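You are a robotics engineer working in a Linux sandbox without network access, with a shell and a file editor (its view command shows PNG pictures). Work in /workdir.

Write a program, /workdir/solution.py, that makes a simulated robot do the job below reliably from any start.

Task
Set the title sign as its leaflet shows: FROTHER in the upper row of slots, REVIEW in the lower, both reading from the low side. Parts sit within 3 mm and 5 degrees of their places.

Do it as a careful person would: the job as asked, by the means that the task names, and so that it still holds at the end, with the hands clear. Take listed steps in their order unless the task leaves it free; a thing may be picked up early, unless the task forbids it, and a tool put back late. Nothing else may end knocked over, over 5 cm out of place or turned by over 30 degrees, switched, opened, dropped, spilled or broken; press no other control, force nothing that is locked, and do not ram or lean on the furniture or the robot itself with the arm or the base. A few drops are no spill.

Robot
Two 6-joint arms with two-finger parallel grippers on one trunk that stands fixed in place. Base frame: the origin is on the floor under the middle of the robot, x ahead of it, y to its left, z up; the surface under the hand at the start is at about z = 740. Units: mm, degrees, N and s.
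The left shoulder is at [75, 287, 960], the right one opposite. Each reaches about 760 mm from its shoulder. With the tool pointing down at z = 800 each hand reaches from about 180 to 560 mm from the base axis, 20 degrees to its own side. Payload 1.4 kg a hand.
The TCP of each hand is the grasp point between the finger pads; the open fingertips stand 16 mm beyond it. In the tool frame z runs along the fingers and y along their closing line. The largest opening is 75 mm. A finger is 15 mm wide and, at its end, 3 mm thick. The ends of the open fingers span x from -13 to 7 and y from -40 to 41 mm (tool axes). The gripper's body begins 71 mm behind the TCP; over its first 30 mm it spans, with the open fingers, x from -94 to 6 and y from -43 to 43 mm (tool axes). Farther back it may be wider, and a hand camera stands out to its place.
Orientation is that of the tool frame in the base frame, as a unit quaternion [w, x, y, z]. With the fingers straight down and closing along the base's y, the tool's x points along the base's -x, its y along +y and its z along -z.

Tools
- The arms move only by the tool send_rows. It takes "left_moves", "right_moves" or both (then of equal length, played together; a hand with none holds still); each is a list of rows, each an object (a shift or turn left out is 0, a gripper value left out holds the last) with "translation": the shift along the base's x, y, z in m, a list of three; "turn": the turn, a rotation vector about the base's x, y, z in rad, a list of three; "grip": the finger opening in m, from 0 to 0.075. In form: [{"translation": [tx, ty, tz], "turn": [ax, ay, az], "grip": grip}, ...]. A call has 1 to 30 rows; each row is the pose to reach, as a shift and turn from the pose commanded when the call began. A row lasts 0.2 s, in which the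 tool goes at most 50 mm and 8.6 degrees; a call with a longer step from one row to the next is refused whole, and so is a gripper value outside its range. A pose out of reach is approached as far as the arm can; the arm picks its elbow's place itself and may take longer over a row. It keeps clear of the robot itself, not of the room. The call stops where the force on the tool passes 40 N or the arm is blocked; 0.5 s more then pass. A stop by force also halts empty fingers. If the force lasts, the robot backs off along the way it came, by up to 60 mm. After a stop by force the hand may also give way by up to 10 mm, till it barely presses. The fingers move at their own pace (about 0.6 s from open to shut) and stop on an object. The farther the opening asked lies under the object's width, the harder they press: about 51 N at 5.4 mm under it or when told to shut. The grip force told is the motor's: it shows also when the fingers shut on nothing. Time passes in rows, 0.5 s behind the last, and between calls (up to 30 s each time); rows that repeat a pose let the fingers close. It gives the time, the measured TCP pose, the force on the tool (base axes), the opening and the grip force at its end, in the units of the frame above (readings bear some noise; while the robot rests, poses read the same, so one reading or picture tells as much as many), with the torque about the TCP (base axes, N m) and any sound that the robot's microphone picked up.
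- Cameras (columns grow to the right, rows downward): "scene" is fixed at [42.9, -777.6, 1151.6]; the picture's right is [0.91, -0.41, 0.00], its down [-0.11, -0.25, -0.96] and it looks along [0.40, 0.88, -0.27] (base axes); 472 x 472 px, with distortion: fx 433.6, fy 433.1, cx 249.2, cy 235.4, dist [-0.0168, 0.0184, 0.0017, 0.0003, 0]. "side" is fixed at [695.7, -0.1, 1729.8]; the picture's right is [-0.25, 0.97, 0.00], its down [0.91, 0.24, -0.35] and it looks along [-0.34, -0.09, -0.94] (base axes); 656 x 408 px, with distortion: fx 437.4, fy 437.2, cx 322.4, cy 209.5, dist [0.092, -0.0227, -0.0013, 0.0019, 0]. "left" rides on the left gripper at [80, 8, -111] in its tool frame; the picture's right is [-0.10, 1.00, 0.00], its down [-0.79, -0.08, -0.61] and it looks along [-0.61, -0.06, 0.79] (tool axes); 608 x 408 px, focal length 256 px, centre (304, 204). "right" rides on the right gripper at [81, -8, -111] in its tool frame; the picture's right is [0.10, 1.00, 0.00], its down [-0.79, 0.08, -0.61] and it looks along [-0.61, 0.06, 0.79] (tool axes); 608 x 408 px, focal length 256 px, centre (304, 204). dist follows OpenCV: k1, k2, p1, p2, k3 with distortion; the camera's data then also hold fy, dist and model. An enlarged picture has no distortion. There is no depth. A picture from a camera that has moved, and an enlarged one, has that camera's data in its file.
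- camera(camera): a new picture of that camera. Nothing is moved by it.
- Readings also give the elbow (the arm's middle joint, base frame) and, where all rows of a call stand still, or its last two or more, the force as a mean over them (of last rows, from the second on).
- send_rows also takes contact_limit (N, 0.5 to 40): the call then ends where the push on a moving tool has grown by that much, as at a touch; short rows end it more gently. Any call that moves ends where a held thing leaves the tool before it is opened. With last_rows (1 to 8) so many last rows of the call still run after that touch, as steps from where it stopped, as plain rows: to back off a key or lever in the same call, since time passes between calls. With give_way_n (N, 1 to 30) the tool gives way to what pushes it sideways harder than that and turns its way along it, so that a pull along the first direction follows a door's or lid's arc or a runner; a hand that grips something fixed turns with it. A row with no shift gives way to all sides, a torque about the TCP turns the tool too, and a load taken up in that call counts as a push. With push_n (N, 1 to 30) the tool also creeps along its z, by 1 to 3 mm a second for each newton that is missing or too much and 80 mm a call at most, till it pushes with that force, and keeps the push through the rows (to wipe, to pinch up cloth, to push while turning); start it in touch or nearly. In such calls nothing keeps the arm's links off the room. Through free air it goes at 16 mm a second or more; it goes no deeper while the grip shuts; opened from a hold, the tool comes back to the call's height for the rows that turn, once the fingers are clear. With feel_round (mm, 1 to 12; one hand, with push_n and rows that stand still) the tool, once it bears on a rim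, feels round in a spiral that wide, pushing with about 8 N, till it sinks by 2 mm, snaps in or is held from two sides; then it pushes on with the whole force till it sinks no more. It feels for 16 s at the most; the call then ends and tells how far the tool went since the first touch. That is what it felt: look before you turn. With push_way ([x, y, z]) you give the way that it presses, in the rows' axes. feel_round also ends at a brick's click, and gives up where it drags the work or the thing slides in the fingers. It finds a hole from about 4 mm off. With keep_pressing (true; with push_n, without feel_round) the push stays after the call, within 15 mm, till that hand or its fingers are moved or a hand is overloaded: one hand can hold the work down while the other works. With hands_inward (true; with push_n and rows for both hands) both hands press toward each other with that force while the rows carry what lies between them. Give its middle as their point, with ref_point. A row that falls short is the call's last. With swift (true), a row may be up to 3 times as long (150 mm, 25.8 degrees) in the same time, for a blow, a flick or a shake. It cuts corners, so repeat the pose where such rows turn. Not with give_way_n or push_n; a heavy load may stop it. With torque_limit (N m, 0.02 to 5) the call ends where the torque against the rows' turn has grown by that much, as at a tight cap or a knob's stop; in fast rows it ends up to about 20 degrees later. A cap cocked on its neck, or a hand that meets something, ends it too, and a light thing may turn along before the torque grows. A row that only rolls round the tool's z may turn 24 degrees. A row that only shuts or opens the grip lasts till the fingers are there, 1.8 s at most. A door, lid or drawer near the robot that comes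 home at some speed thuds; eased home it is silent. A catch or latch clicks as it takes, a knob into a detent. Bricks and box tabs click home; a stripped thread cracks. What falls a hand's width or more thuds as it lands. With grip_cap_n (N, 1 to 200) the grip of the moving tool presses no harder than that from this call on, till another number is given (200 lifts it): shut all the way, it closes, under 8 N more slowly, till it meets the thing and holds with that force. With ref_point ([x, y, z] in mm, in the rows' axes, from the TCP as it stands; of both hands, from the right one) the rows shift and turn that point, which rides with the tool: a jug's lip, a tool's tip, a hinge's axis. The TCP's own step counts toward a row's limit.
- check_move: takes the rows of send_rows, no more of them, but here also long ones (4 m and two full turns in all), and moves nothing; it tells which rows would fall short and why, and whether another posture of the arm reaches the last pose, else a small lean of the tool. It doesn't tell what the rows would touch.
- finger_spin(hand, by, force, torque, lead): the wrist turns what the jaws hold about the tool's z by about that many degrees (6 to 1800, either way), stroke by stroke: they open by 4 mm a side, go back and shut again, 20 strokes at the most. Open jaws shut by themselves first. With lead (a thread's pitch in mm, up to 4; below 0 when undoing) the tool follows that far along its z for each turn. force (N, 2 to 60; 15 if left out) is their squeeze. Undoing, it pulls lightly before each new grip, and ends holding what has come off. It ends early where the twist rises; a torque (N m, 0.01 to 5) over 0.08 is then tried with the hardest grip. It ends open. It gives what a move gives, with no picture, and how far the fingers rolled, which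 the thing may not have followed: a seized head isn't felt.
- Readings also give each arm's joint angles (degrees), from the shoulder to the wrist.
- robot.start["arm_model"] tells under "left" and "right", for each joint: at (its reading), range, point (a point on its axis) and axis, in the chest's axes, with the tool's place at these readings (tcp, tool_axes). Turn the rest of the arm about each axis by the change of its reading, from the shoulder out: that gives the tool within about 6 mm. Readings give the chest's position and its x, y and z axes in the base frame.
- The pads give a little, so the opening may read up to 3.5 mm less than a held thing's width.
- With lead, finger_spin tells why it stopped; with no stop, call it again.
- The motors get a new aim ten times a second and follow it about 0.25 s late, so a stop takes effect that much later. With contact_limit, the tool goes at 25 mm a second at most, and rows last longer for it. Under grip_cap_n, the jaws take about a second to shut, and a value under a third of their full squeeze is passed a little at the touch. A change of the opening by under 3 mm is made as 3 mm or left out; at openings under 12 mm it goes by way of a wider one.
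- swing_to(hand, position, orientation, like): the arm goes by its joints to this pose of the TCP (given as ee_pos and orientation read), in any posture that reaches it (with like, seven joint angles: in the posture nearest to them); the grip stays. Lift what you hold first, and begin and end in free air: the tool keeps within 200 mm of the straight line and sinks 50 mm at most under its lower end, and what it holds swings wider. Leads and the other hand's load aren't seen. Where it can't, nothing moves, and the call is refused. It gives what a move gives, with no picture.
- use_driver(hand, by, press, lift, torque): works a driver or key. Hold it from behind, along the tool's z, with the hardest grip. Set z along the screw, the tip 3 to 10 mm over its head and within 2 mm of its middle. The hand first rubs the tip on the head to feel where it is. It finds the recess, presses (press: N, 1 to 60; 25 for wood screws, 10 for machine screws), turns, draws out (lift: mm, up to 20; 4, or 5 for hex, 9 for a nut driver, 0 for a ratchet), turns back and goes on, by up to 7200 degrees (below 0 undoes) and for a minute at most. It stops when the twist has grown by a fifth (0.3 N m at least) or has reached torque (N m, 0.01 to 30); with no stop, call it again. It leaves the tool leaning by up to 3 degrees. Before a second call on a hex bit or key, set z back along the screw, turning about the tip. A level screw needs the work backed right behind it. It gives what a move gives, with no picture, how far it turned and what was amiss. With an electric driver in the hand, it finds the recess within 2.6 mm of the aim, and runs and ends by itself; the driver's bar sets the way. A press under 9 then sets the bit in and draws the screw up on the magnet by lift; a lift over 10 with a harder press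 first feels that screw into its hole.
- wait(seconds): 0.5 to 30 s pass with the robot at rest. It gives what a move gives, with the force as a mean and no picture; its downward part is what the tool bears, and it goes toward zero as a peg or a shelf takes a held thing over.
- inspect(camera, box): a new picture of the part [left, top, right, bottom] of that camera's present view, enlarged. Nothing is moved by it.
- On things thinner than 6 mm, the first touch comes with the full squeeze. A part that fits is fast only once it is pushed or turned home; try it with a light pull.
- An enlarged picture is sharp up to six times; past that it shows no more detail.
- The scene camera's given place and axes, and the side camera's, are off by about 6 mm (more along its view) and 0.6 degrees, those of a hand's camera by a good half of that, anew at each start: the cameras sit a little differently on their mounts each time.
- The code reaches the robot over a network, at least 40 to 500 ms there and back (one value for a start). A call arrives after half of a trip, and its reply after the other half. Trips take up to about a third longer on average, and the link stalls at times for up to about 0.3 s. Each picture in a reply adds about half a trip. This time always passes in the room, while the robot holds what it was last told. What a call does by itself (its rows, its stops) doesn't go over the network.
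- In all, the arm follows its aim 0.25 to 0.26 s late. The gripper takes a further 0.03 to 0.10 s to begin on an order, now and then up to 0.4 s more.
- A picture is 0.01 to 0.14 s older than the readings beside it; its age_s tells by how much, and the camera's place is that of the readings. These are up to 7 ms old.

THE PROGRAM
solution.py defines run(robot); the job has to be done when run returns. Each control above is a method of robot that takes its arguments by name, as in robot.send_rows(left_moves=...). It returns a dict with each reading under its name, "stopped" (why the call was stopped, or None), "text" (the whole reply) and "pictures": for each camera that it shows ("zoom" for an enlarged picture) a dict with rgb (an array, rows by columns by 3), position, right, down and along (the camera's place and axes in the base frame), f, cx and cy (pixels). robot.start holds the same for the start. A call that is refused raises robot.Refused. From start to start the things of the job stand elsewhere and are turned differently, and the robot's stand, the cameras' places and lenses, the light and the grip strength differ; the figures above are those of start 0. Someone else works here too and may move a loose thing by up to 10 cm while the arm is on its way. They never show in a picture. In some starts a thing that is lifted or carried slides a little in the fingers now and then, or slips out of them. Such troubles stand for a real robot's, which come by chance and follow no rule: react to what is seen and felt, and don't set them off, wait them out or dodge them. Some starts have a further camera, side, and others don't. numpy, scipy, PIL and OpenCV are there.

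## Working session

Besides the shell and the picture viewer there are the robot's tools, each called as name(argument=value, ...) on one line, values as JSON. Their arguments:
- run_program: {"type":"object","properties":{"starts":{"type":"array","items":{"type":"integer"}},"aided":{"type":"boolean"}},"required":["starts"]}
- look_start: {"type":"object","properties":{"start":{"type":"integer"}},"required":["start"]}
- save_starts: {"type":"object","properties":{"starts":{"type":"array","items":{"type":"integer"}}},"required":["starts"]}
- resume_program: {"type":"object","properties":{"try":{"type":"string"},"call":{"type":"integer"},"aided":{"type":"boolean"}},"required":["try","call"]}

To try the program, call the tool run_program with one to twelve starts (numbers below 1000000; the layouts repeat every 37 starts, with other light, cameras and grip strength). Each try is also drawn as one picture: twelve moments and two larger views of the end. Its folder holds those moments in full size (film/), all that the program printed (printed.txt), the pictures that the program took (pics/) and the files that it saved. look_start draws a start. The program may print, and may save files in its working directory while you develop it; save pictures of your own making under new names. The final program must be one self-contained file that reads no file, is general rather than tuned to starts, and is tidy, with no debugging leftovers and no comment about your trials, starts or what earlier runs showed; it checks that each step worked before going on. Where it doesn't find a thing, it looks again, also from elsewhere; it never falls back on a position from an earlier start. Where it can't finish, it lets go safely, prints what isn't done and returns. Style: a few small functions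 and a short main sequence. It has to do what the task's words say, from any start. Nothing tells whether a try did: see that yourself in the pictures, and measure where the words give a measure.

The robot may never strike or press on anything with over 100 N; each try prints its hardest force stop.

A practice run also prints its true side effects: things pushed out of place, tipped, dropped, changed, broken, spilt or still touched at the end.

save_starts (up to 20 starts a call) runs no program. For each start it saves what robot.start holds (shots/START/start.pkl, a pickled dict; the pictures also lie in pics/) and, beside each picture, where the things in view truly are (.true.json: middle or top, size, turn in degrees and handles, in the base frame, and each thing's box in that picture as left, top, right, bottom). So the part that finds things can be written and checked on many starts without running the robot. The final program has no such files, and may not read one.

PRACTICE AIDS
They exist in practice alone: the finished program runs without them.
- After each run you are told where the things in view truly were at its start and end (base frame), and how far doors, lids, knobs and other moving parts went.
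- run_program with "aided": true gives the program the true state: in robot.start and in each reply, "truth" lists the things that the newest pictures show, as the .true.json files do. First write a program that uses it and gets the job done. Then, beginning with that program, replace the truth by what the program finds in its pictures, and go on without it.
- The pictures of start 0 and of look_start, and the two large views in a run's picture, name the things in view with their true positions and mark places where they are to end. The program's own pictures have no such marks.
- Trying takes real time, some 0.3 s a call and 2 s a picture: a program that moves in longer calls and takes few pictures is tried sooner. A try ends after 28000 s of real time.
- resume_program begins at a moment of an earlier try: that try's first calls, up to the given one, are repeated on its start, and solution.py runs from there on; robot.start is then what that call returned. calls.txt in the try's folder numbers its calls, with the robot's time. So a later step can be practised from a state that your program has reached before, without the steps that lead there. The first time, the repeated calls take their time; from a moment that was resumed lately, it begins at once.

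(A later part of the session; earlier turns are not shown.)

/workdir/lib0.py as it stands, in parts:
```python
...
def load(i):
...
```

View /workdir/v/m_side0.jpg

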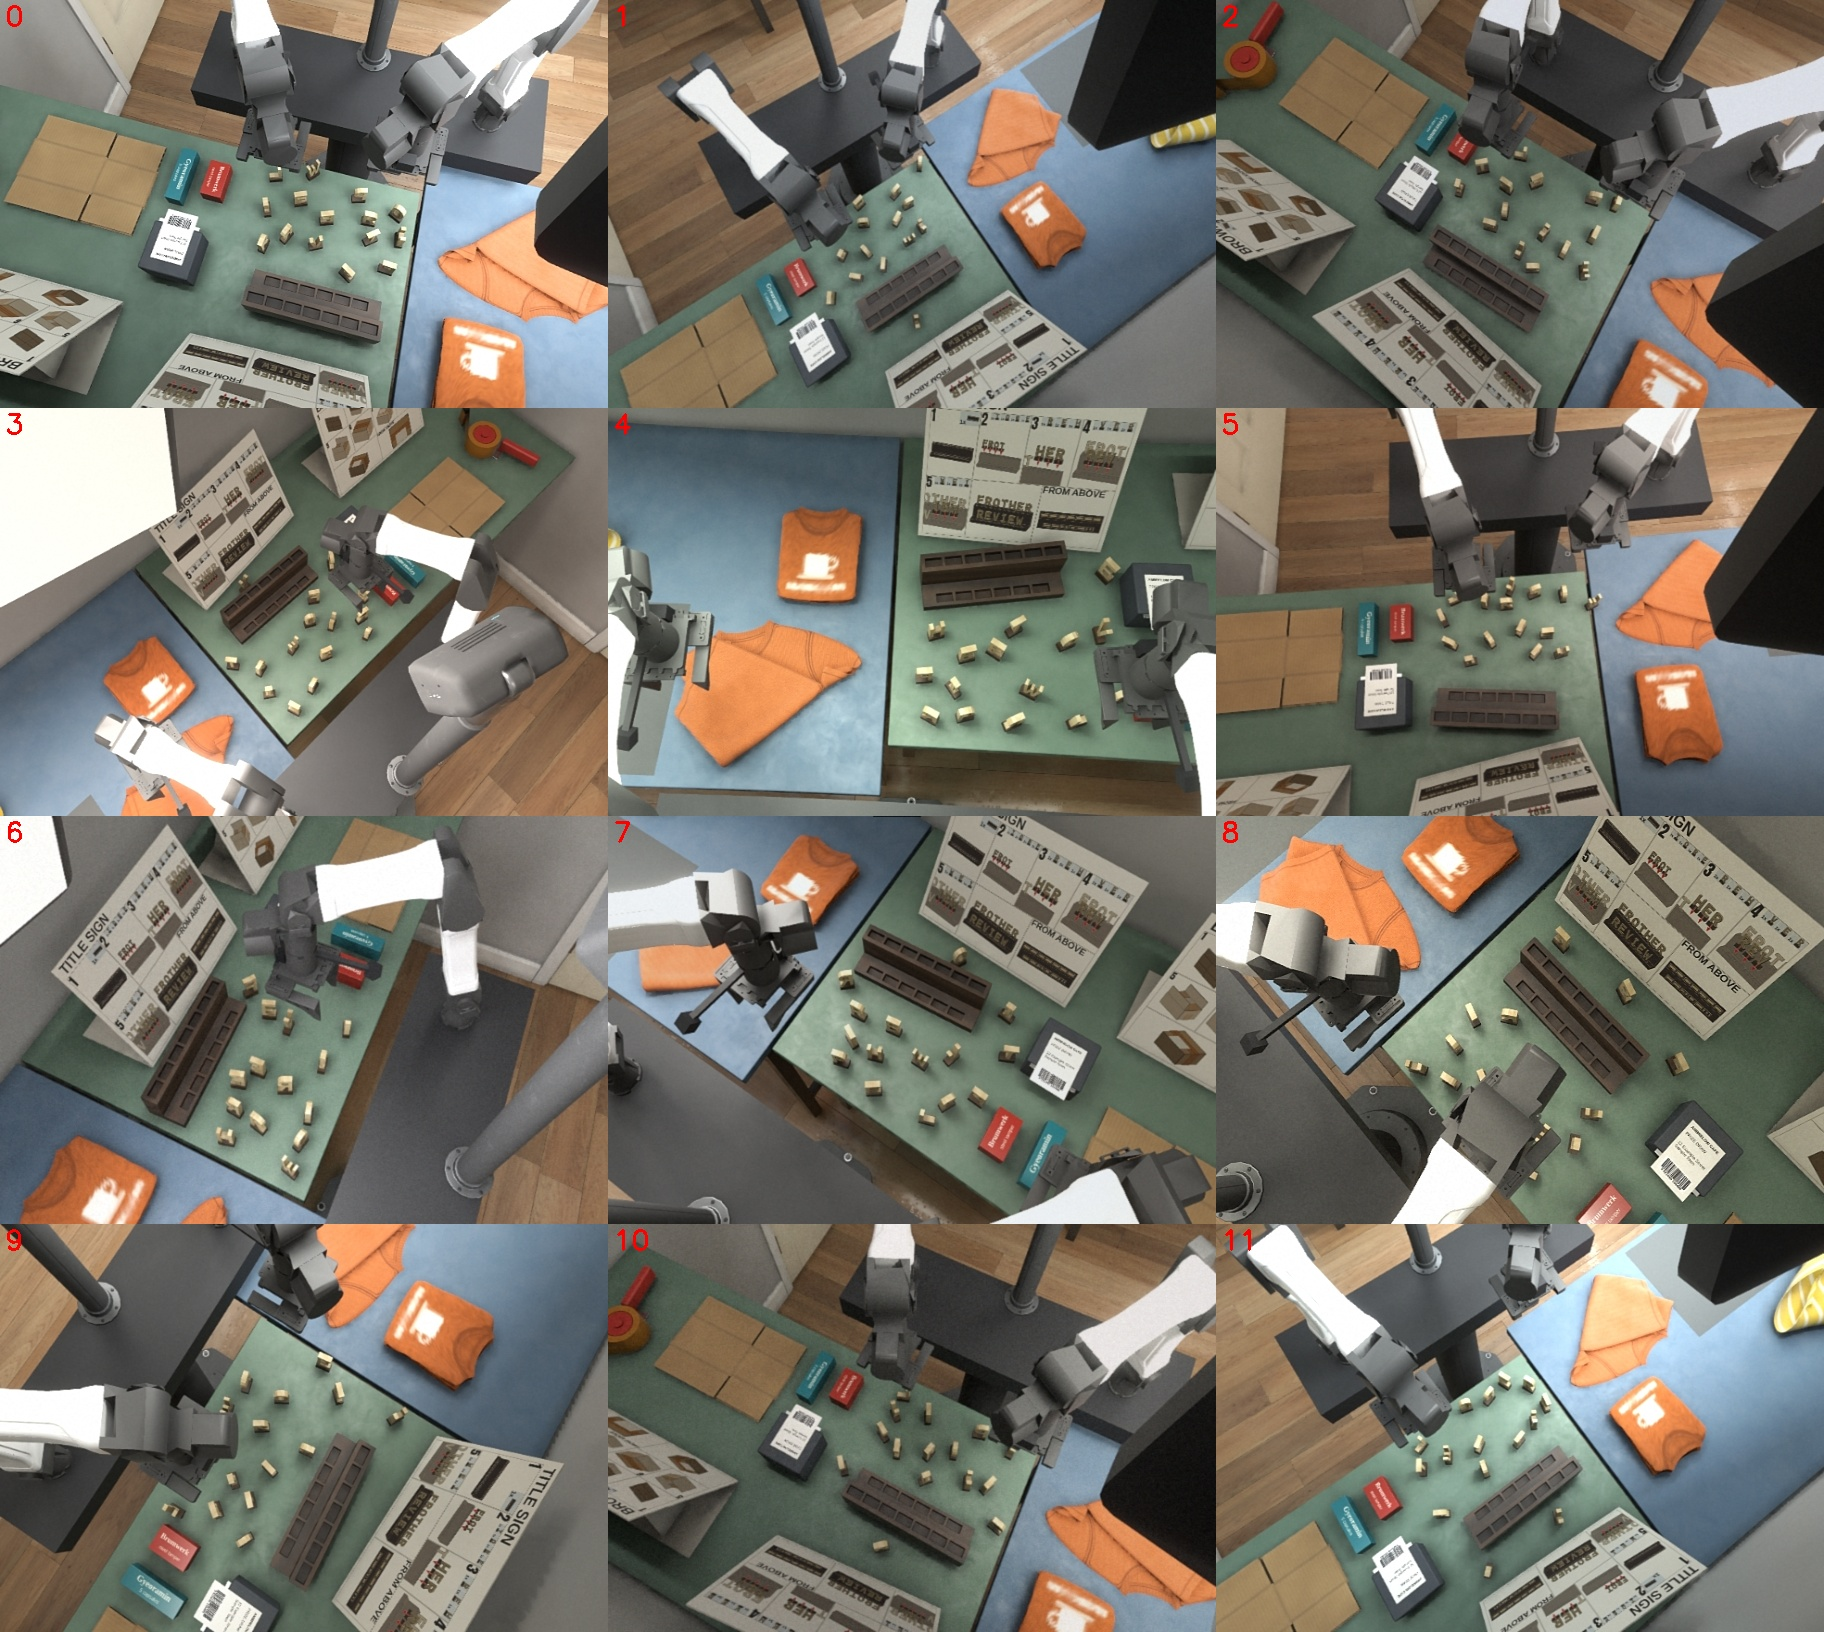

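View /workdir/v/m_scene0.jpg

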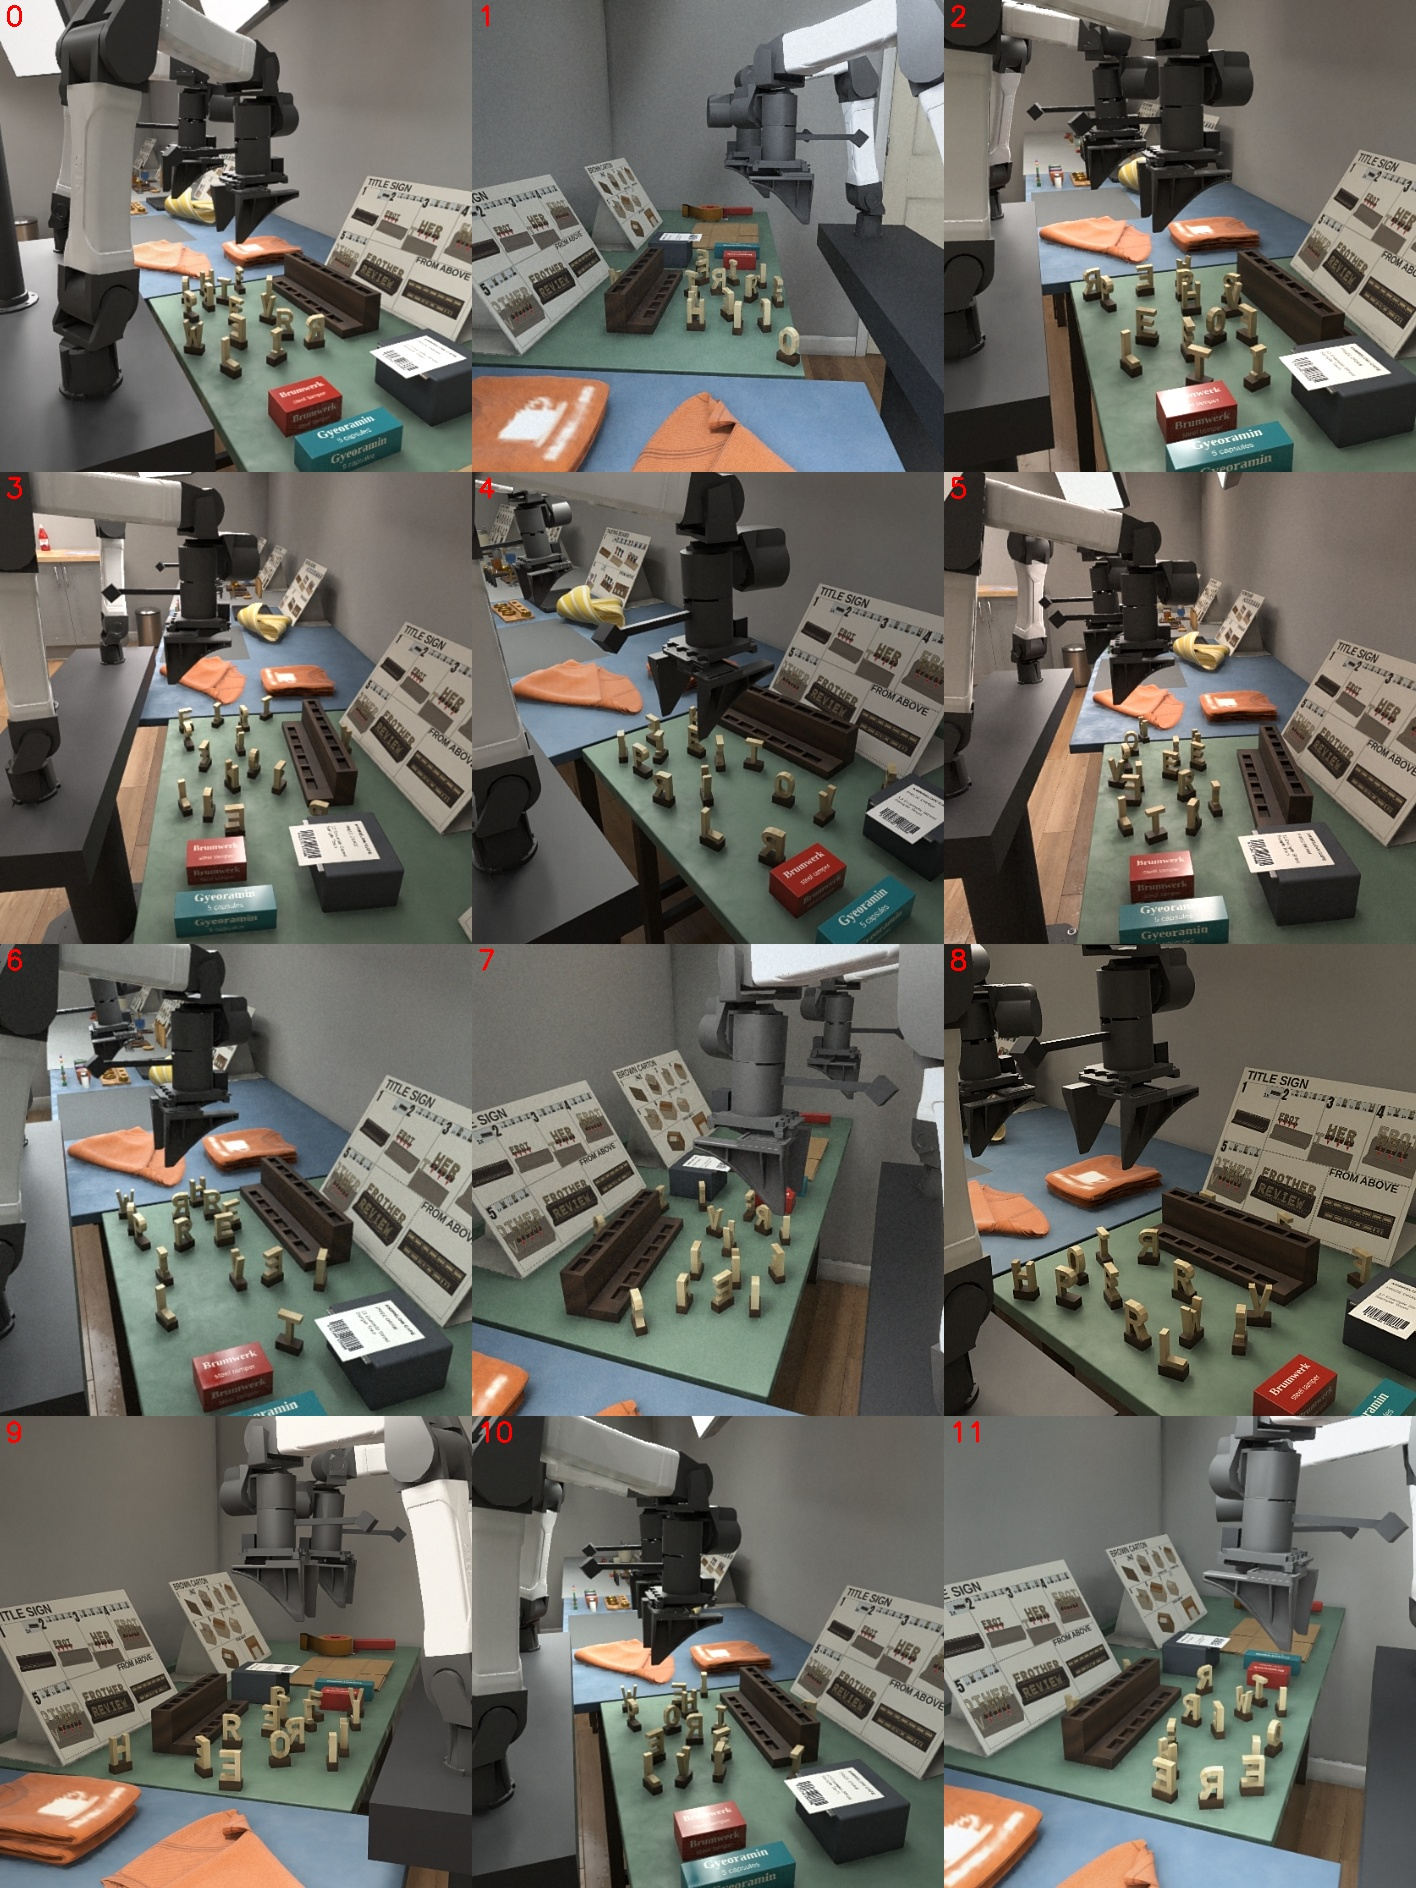

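View /workdir/v/m_right0.jpg

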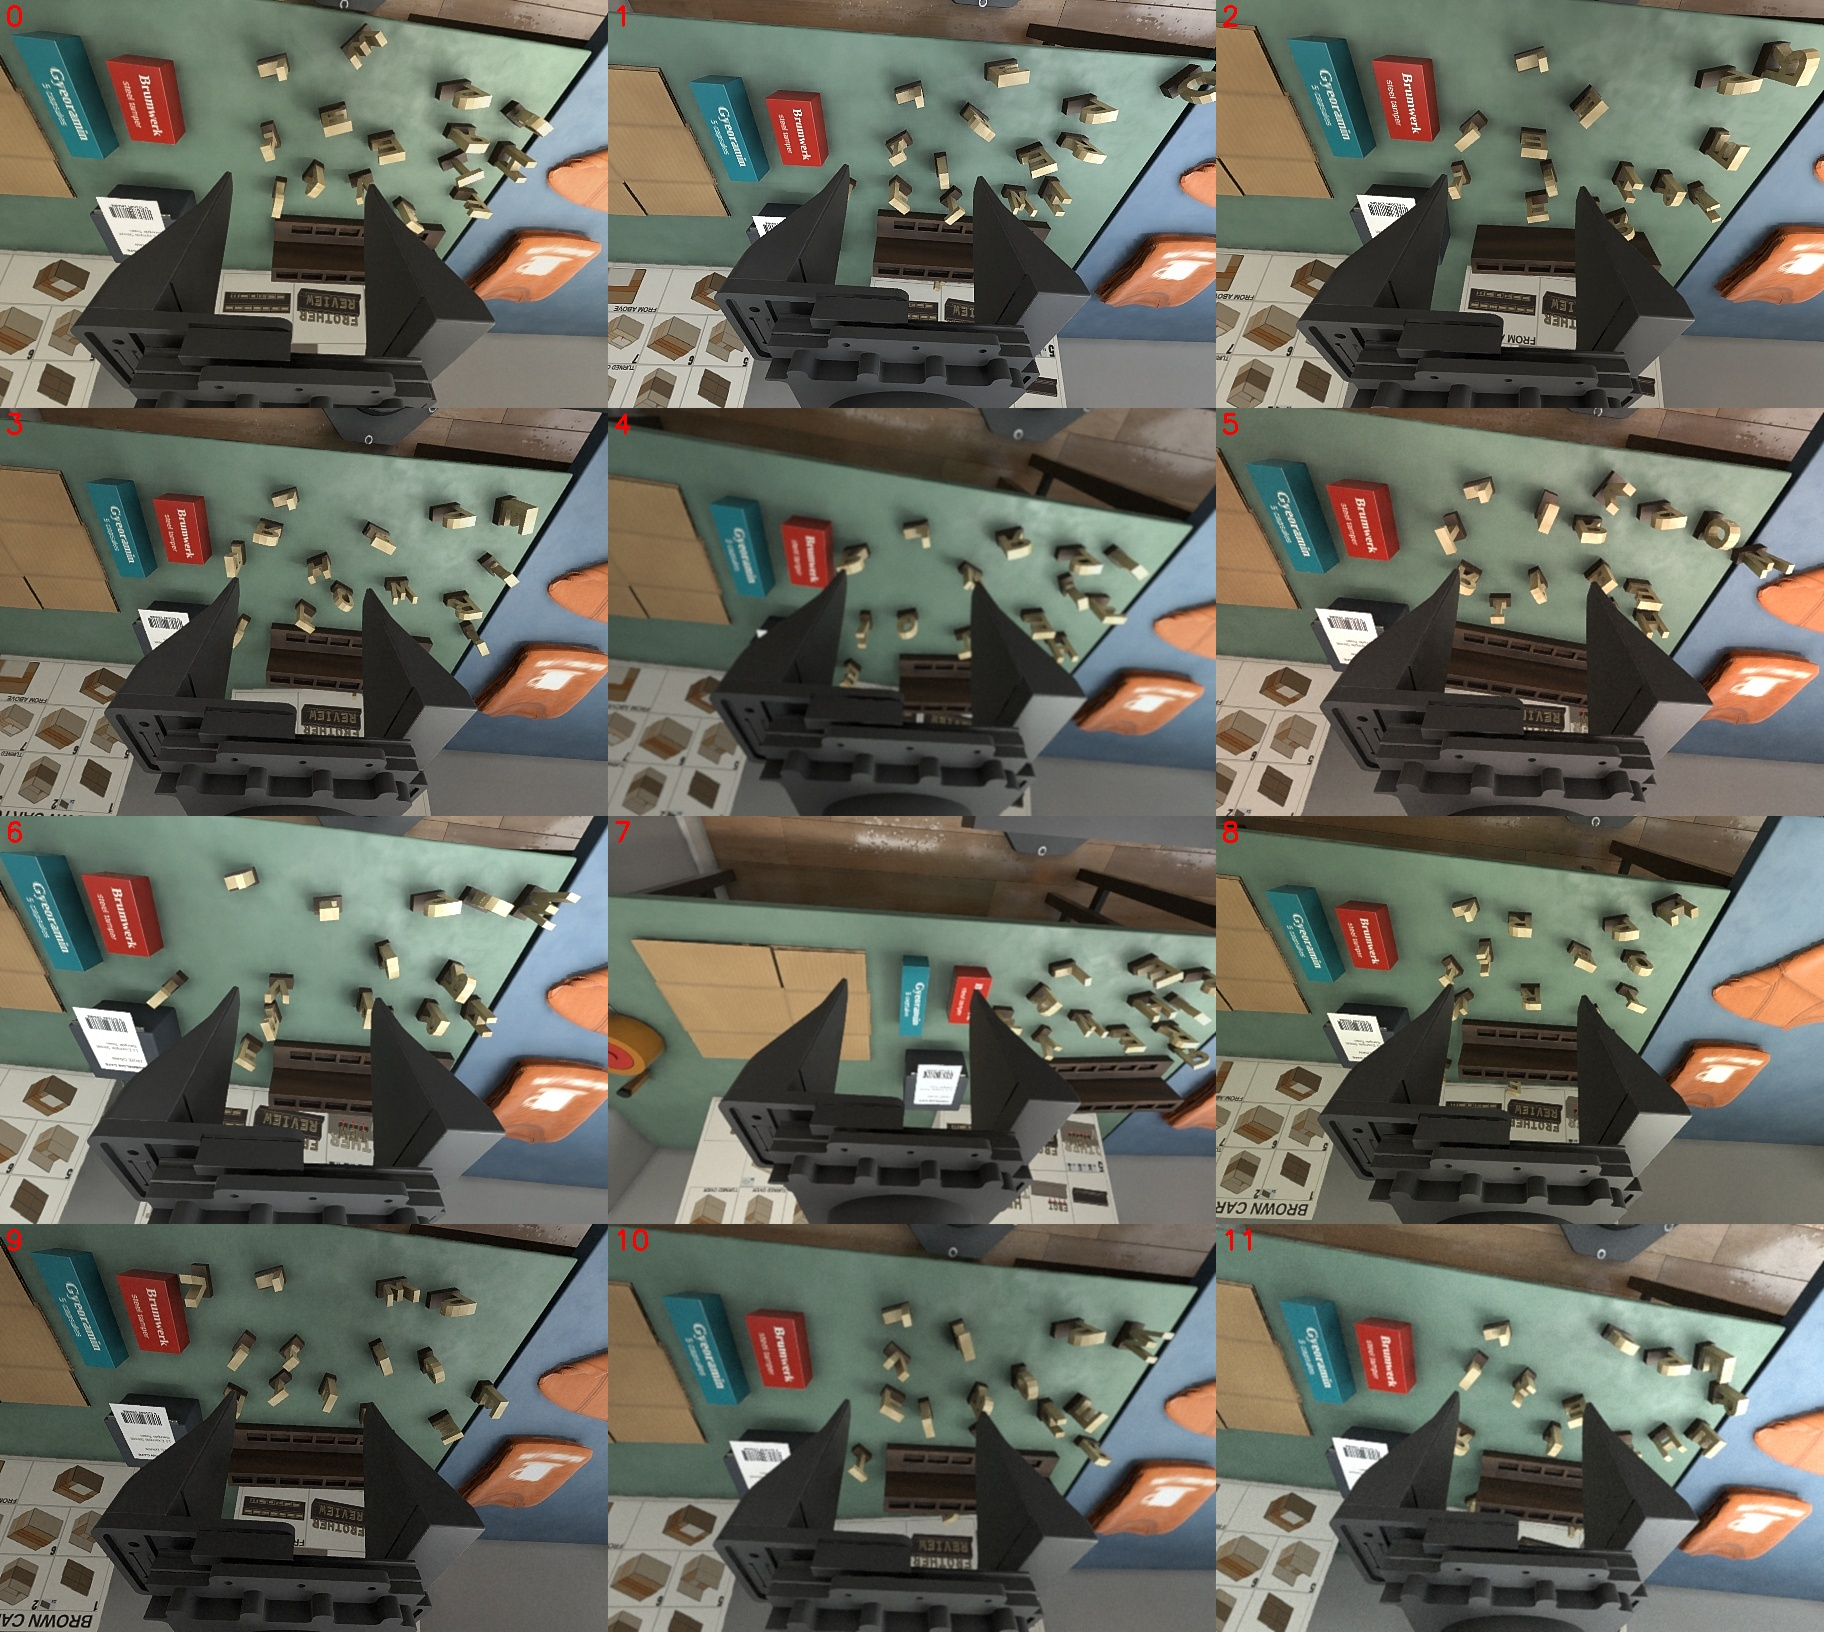

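```bash
cd /workdir; cat > solution.py <<'E'
import pickle, time
def run(robot):
    out=[]
    for cam,box in [('scene',[290,125,472,330]),('scene',[290,125,381,230]),('scene',[381,135,472,240]),('scene',[290,210,381,310]),('scene',[381,220,472,330]),('scene',[60,290,160,390]),('scene',[130,290,230,390]),('scene',[200,310,300,410]),('scene',[215,235,385,365]),('side',[320,120,510,290]),('right',[220,40,480,240]),('right',[230,80,330,150])]:
        t=time.time()
        r=robot.inspect(camera=cam,box=box)
        print(r['text'],time.time()-t, {k:(v if k!='rgb' else v.shape) for k,v in r['pictures']['zoom'].items()}, list(r))
        out.append(r)
    pickle.dump(out,open('z.pkl','wb'))
E
```

```text
(no output)
```

run_program(starts=[8], aided=true)

```text
start 8: the program ran to its end; ended at 6 s after 12 calls; force stops 0; side effects: none; picture: runs/003_start8/film.png
truly, at the start (base frame, mm): stepped sign base middle [590.0, -187.0, 781.0], turned -89.0 degrees; f letter block middle [678.0, -393.0, 771.0], turned 70.0 degrees; r letter block middle [462.0, -219.0, 771.0], turned -83.0 degrees; o letter block middle [381.0, -57.0, 771.0], turned 88.0 degrees; t letter block middle [446.0, -43.0, 771.0], turned -107.0 degrees; h letter block middle [298.0, -39.0, 771.0], turned 120.0 degrees; e letter block middle [379.0, -149.0, 771.0], turned -109.0 degrees; r letter block middle [340.0, -250.0, 771.0], turned -87.0 degrees; r letter block middle [500.0, -97.0, 771.0], turned 125.0 degrees; e letter block middle [685.0, -61.0, 771.0], turned 90.0 degrees; v letter block middle [490.0, -340.0, 771.0], turned -53.0 degrees; i letter block middle [429.0, -356.0, 771.0], turned 34.0 degrees; e letter block middle [706.0, -228.0, 771.0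], turned -109.0 degrees; w letter block middle [394.0, -299.0, 771.0], turned 11.0 degrees; p letter block middle [330.0, -105.0, 771.0], turned -75.0 degrees; l letter block middle [330.0, -330.0, 771.0], turned -71.0 degrees
truly, at the end (base frame, mm): stepped sign base middle [590.0, -187.0, 781.0], turned -89.0 degrees; f letter block middle [678.0, -393.0, 771.0], turned 70.0 degrees; r letter block middle [462.0, -219.0, 771.0], turned -83.0 degrees; o letter block middle [381.0, -57.0, 771.0], turned 88.0 degrees; t letter block middle [446.0, -43.0, 771.0], turned -107.0 degrees; h letter block middle [298.0, -39.0, 771.0], turned 120.0 degrees; e letter block middle [379.0, -149.0, 771.0], turned -109.0 degrees; r letter block middle [340.0, -250.0, 771.0], turned -87.0 degrees; r letter block middle [500.0, -97.0, 771.0], turned 125.0 degrees; e letter block middle [685.0, -61.0, 771.0], turned 90.0 degrees; v letter block middle [490.0, -340.0, 771.0], turned -53.0 degrees; i letter block middle [429.0, -356.0, 771.0], turned 34.0 degrees; e letter block middle [706.0, -228.0, 771.0], turned -109.0 degrees; w letter block middle [394.0, -299.0, 771.0], turned 11.0 degrees; p letter block middle [330.0, -105.0, 771.0], turned -75.0 degrees; l letter block middle [330.0, -330.0, 771.0], turned -71.0 degrees
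 of its own', 'truth', 'pictures']
4.71 times; it has an f, cx and cy of its own 0.5167138576507568 {'position': array([ -84.3, -762.6, 1233.3]), 'right': array([ 0.6944, -0.7195,  0.    ]), 'down': array([-0.2643, -0.2551, -0.9301]), 'along': array([ 0.6692,  0.6459, -0.3673]), 'f': 2795.2, 'cx': 562.2, 'cy': -257.5, 'age_s': 0.096, 'rgb': (472, 472, 3)} ['stopped', 'text', '4.71 times; it has an f, cx and cy of its own', 'truth', 'pictures']
4.71 times; it has an f, cx and cy of its own 0.4790327548980713 {'position': array([ -84.3, -762.6, 1233.3]), 'right': array([ 0.6944, -0.7195,  0.    ]), 'down': array([-0.2643, -0.2551, -0.9301]), 'along': array([ 0.6692,  0.6459, -0.3673]), 'f': 2797.6, 'cx': 232.3, 'cy': -352.2, 'age_s': 0.07, 'rgb': (472, 472, 3)} ['stopped', 'text', '4.71 times; it has an f, cx and cy of its own', 'truth', 'pictures']
2.77 times; it has an f, cx and cy of its own 0.5046777725219727 {'position': array([ -84.3, -762.6, 1233.3]), 'right': array([ 0.6944, -0.7195,  0.    ]), 'down': array([-0.2643, -0.2551, -0.9301]), 'along': array([ 0.6692,  0.6459, -0.3673]), 'f': 1646.2, 'cx': 94.9, 'cy': 56.6, 'age_s': 0.073, 'rgb': (472, 472, 3)} ['stopped', 'text', '2.77 times; it has an f, cx and cy of its own', 'truth', 'pictures']
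2.43 times; it has an f, cx and cy of its own 0.5550355911254883 {'position': array([ 344.5, -284.1, 1765.1]), 'right': array([ 0.7254, -0.6883,  0.    ]), 'down': array([-0.672 , -0.7083, -0.2161]), 'along': array([ 0.1488,  0.1568, -0.9764]), 'f': 1311.9, 'cx': 106.1, 'cy': 216.5, 'age_s': 0.057, 'rgb': (412, 656, 3)} ['stopped', 'text', '2.43 times; it has an f, cx and cy of its own', 'truth', 'pictures']
2.04 times; it has an f, cx and cy of its own 0.4867873191833496 {'position': array([ 219.2, -263.6, 1143. ]), 'right': array([-0.0958,  0.9954,  0.0075]), 'down': array([0.7873, 0.0711, 0.6124]), 'along': array([ 0.6091,  0.0646, -0.7904]), 'f': 521.4, 'cx': 210.2, 'cy': 334.6, 'age_s': 0.032, 'rgb': (408, 608, 3)} ['stopped', 'text', '2.04 times; it has an f, cx and cy of its own', 'truth', 'pictures']
5.83 times; it has an f, cx and cy of its own 0.48708486557006836 {'position': array([ 219.2, -263.6, 1143. ]), 'right': array([-0.0958,  0.9954,  0.0075]), 'down': array([0.7873, 0.0712, 0.6124]), 'along': array([ 0.6091,  0.0646, -0.7904]), 'f': 1489.6, 'cx': 443.9, 'cy': 722.7, 'age_s': 0.039, 'rgb': (408, 608, 3)} ['stopped', 'text', '5.83 times; it has an f, cx and cy of its own', 'truth', 'pictures']
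```

```bash
cd /workdir; ls runs/003_start8 runs/003_start8/pics; cat runs/003_start8/calls.txt | head -3; python3 -c "
import pickle,cv2,numpy as np
o=pickle.load(open('runs/003_start8/z.pkl','rb'))
ims=[r['pictures']['zoom']['rgb'][:,:,::-1] for r in o]
cv2.imwrite('v/a.jpg',np.vstack([np.hstack(ims[j*3:j*3+3]) for j in range(3)]),[1,92])
cv2.imwrite('v/b.jpg',np.hstack([i[:408] for i in ims[9:]]),[1,92])
print(o[0]['truth'])
" | cut -c1-1500
```

```text
runs/003_start8:
calls.txt
film
film.png
pics
printed.txt
solution.py
z.pkl

runs/003_start8/pics:
000_left.json
000_left.png
000_right.json
000_right.png
000_scene.json
000_scene.png
000_side.json
000_side.png
001_zoom.json
001_zoom.png
002_zoom.json
002_zoom.png
003_zoom.json
003_zoom.png
004_zoom.json
004_zoom.png
005_zoom.json
005_zoom.png
006_zoom.json
006_zoom.png
007_zoom.json
007_zoom.png
008_zoom.json
008_zoom.png
009_zoom.json
009_zoom.png
010_zoom.json
010_zoom.png
011_zoom.json
011_zoom.png
012_zoom.json
012_zoom.png
1 0.2 s inspect
2 0.6 s inspect
3 1.1 s inspect
[{'name': 'stepped sign base', 'centre': [590.0, -187.0, 781.0], 'size': [312.0, 90.0, 82.0], 'yaw': -89.0, 'tilt': 0, 'foot_top_z': [740.0, 822.0]}, {'name': 'f letter block', 'centre': [678.0, -393.0, 771.0], 'size': [35.0, 18.0, 62.0], 'yaw': 70.0, 'tilt': 0, 'foot_top_z': [740.0, 802.0]}, {'name': 'r letter block', 'centre': [462.0, -219.0, 771.0], 'size': [35.0, 18.0, 62.0], 'yaw': -83.0, 'tilt': 0, 'foot_top_z': [740.0, 802.0]}, {'name': 'o letter block', 'centre': [381.0, -57.0, 771.0], 'size': [35.0, 18.0, 62.0], 'yaw': 88.0, 'tilt': 0, 'foot_top_z': [740.0, 802.0]}, {'name': 't letter block', 'centre': [446.0, -43.0, 771.0], 'size': [35.0, 18.0, 62.0], 'yaw': -107.0, 'tilt': 0, 'foot_top_z': [740.0, 802.0]}, {'name': 'h letter block', 'centre':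 [298.0, -39.0, 771.0], 'size': [35.0, 18.0, 62.0], 'yaw': 120.0, 'tilt': 0, 'foot_top_z': [740.0, 802.0]}, {'name': 'e letter block', 'centre': [379.0, -149.0, 771.0], 'size': [35.0, 18.0, 62.0], 'yaw': -109.0, 'tilt': 0, 'foot_top_z': [740.0, 802.0]}, {'name': 'r letter block', 'centre': [340.0, -250.0, 771.0], 'size': [35.0, 18.0, 62.0], 'yaw': -87.0, 'tilt': 0, 'foot_top_z': [740.0, 802.0]}, {'name': 'r letter block', 'centre': [500.0, -97.0, 771.0], 'size': [35.0, 18.0, 62.0], 'yaw': 125.0, 'tilt': 0, 'foot_top_z': [740.0, 802.0]}, {'name': 'e letter block', 'centre': [685.0, -61.0, 771.0], 'size': [35.0, 18.0, 62.0], 'yaw': 90.0, 'tilt': 0, 'foot_top_z': [740.0, 802.0]}, {'name': 'v letter block', 'centre': [490.0, -340.0
```

View /workdir/v/a.jpg

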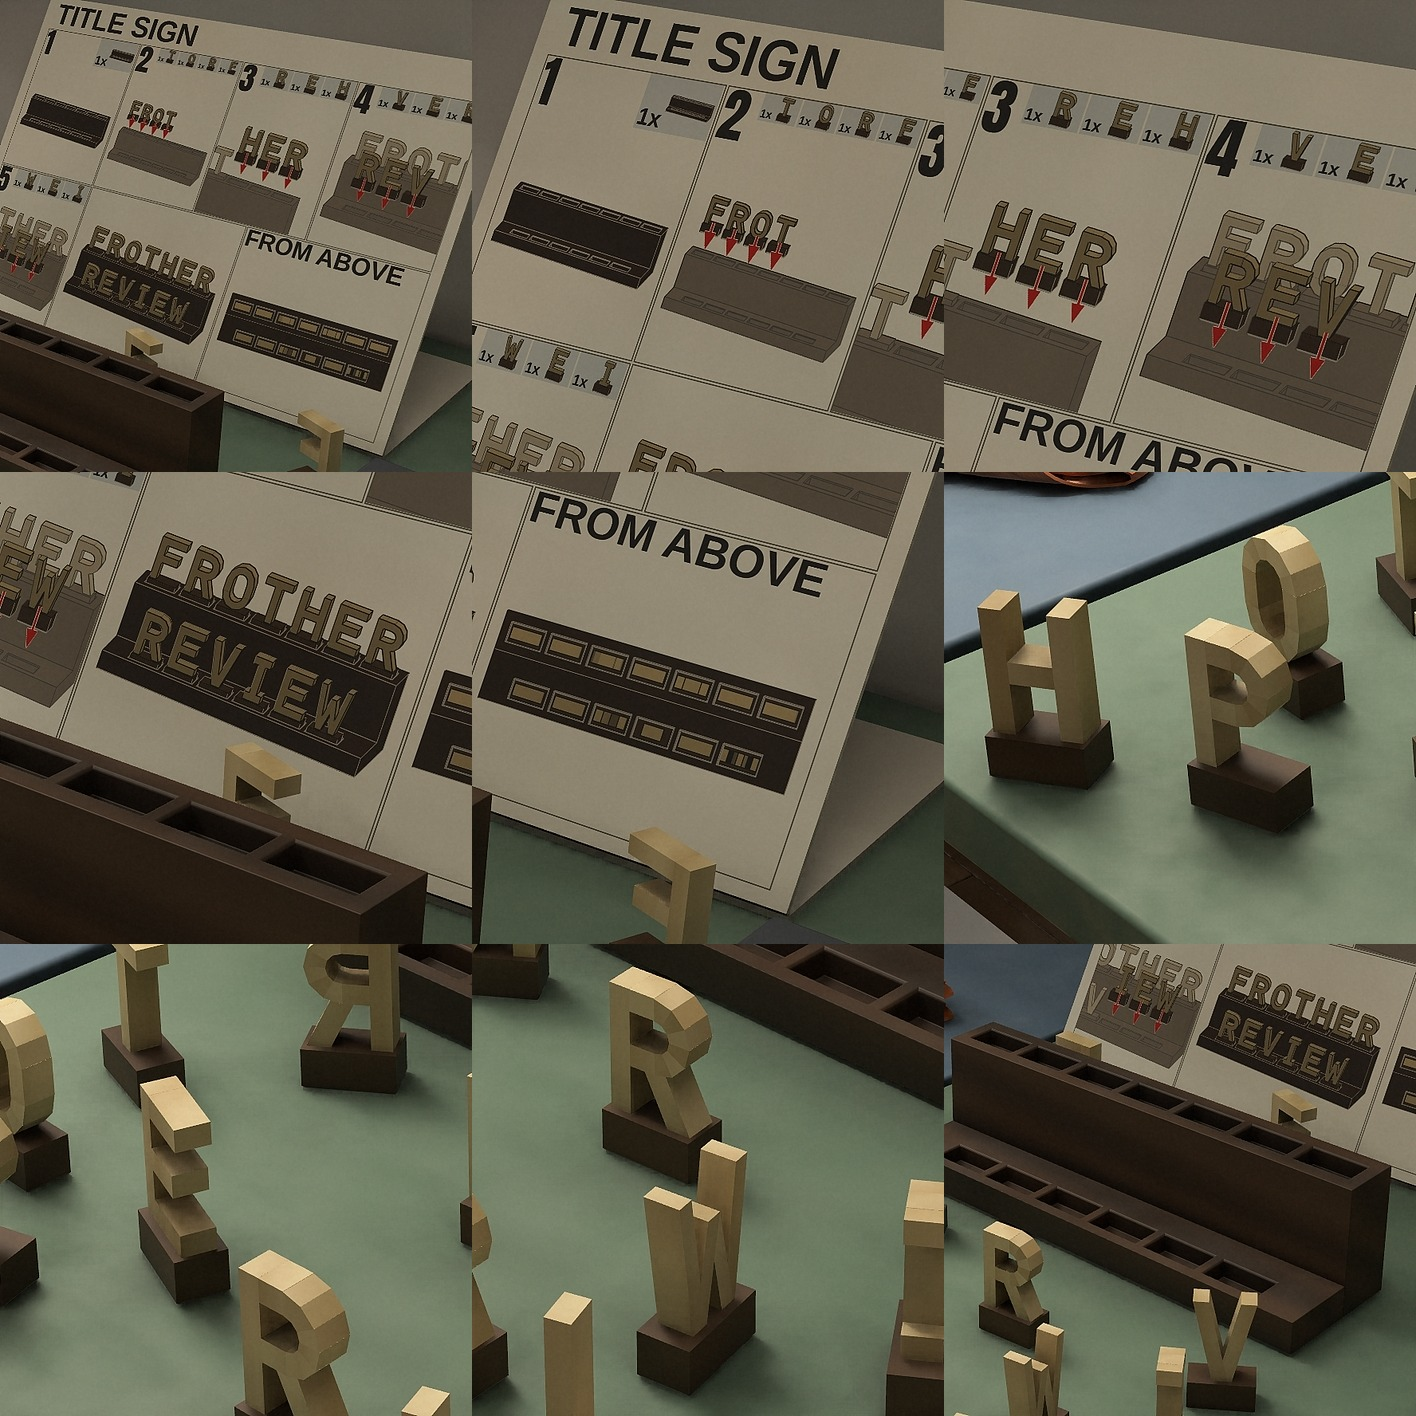

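View /workdir/v/b.jpg

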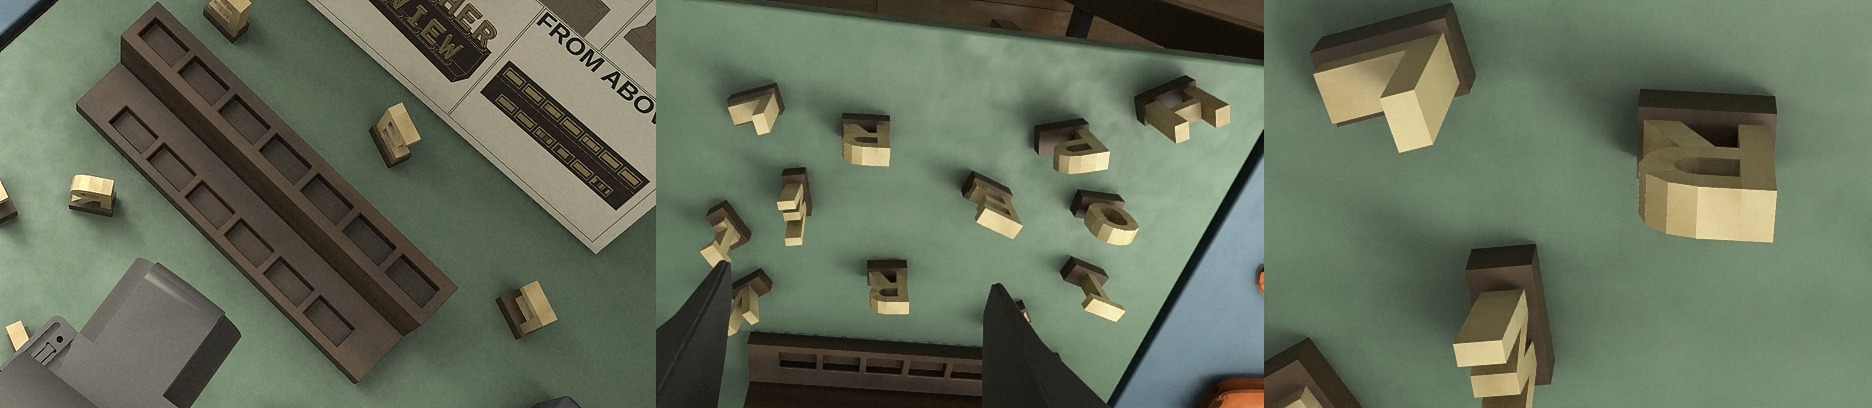

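```bash
cd /workdir; cat > kin.py <<'E'
import numpy as np, cv2
from scipy.spatial.transform import Rotation as Rot
def rot(v): return cv2.Rodrigues(np.asarray(v,float))[0]
def rvec(R): return Rot.from_matrix(R).as_rotvec()
def T(R=np.eye(3),p=(0,0,0)):
    M=np.eye(4);M[:3,:3]=R;M[:3,3]=p;return M
def readpose(r,h):
    w,x,y,z=r[h+'_orientation'];return T(Rot.from_quat([x,y,z,w]).as_matrix(),r[h+'_ee_pos'])
def quat(R):
    x,y,z,w=Rot.from_matrix(R).as_quat();return [float(w),float(x),float(y),float(z)]
J=[0,1,3,4,5,6]
class Kin:
    def __init__(s,start,h):
        m=start['arm_model'][h];c=np.array(start['chest position'])
        s.at=np.radians(m['at'])[J];s.rng=np.radians(m['range'])[J]
        s.pt=np.array(m['point'])[J]+c;s.ax=np.array(m['axis'])[J];s.ax/=np.linalg.norm(s.ax,axis=1)[:,None]
        s.M=T(Rot.from_matrix(np.array(m['tool_axes']).T).as_matrix(),np.array(m['tcp'])+c)
    def fk(s,q,jac=False):
        A=np.eye(4);ax=[];pt=[]
        for i in range(6):
            ax.append(A[:3,:3]@s.ax[i]);pt.append(A[:3,:3]@s.pt[i]+A[:3,3])
            R=rot(s.ax[i]*(q[i]-s.at[i]));A=A@T(R,s.pt[i]-R@s.pt[i])
        A=A@s.M
        if not jac: return A
        ax=np.array(ax);pt=np.array(pt)
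        return A,np.vstack([np.cross(ax,A[:3,3]-pt).T,ax.T])
    def ik(s,G,q=None):
        q=s.at.copy() if q is None else q.copy()
        W=np.array([1,1,1,200,200,200.])
        for it in range(60):
            A,Jm=s.fk(q,True);e=np.r_[G[:3,3]-A[:3,3],rvec(G[:3,:3]@A[:3,:3].T)]*W
            if np.linalg.norm(e)<0.01:break
            Jm=Jm*W[:,None];d=np.linalg.solve(Jm.T@Jm+25*np.eye(6),Jm.T@e)
            q=np.clip(q+d*min(1,0.4/np.abs(d).max()),s.rng[:,0],s.rng[:,1])
        return q,np.linalg.norm(e)
def tool(p,yaw=0,tilt=0):
    return T(rot([0,0,np.radians(yaw)])@rot([0,-np.radians(tilt),0])@np.diag([-1.,1,-1]),p)
E
cat > solution.py <<'E'
import pickle, time, sys
sys.path.insert(0,'/workdir')
from kin import *
np.set_printoptions(precision=2,suppress=True,linewidth=200)
def run(robot):
    h='right';K=Kin(robot.start,h);cmd=readpose(robot.start,h);log=[]
    def go(G,hold=1,step=30,**kw):
        nonlocal cmd
        d=G[:3,3]-cmd[:3,3];w=rvec(G[:3,:3]@cmd[:3,:3].T)
        n=int(max(1,np.ceil(np.linalg.norm(d)/step),np.ceil(np.degrees(np.linalg.norm(w))/7)))
        rows=[dict(translation=list(d*min(1,(i+1)/n)/1000),turn=list(w*min(1,(i+1)/n))) for i in range(n+hold)]
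        t=time.time();r=robot.send_rows(**{h+'_moves':rows},**kw);cmd=G
        q=np.radians(r[h+'_joint angles'])[J];qc,e=K.ik(G,q);P=readpose(r,h)
        print('%.1fs'%(time.time()-t),r['t'],list(r.get('pictures',{})),r['stopped'],'cmd',G[:3,3],'dp',P[:3,3]-G[:3,3],'dr',np.degrees(rvec(P[:3,:3]@G[:3,:3].T)),'dq',np.degrees(q-qc),'F',r[h+'_wrist_force'],'fk',K.fk(q)[:3,3]-P[:3,3],'%.1f'%e)
        log.append((G,r));return r
    r=go(tool([400,-150,950]));print(r['text'])
    for p in [[450,-150,950],[400,-150,950],[400,-100,950],[400,-150,950],[400,-150,900],[400,-150,950]]: go(tool(p))
    r=robot.wait(seconds=3);print(r['text'])
    for i in range(6): go(tool([400+2*(i+1),-150,950]))
    for i in range(6): go(tool([412,-150+2*(i+1),950]))
    for i in range(8): go(tool([412,-138,950-2*(i+1)]))
    for i in range(8): go(tool([412,-138-2*(i+1),934]))
    go(tool([560,-150,950],0,30));go(tool([620,-150,930],0,40));go(tool([620,-150,910],0,40));go(tool([620,-150,930],0,40))
    G=tool([450,-100,930],80,0)
    t=time.time();r=robot.swing_to(hand=h,position=list(G[:3,3]),orientation=quat(G[:3,:3]));print(time.time()-t,r['text']);cmd=G
    go(G);go(G)
    print(robot.check_move(right_moves=[dict(translation=[0.3,0,0])])['text'])
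    for c in ['right','scene','side']:
        t=time.time();r=robot.camera(camera=c);print(time.time()-t,r['text'])
    pickle.dump(log,open('log.pkl','wb'))
E
```

```text
(no output)
```

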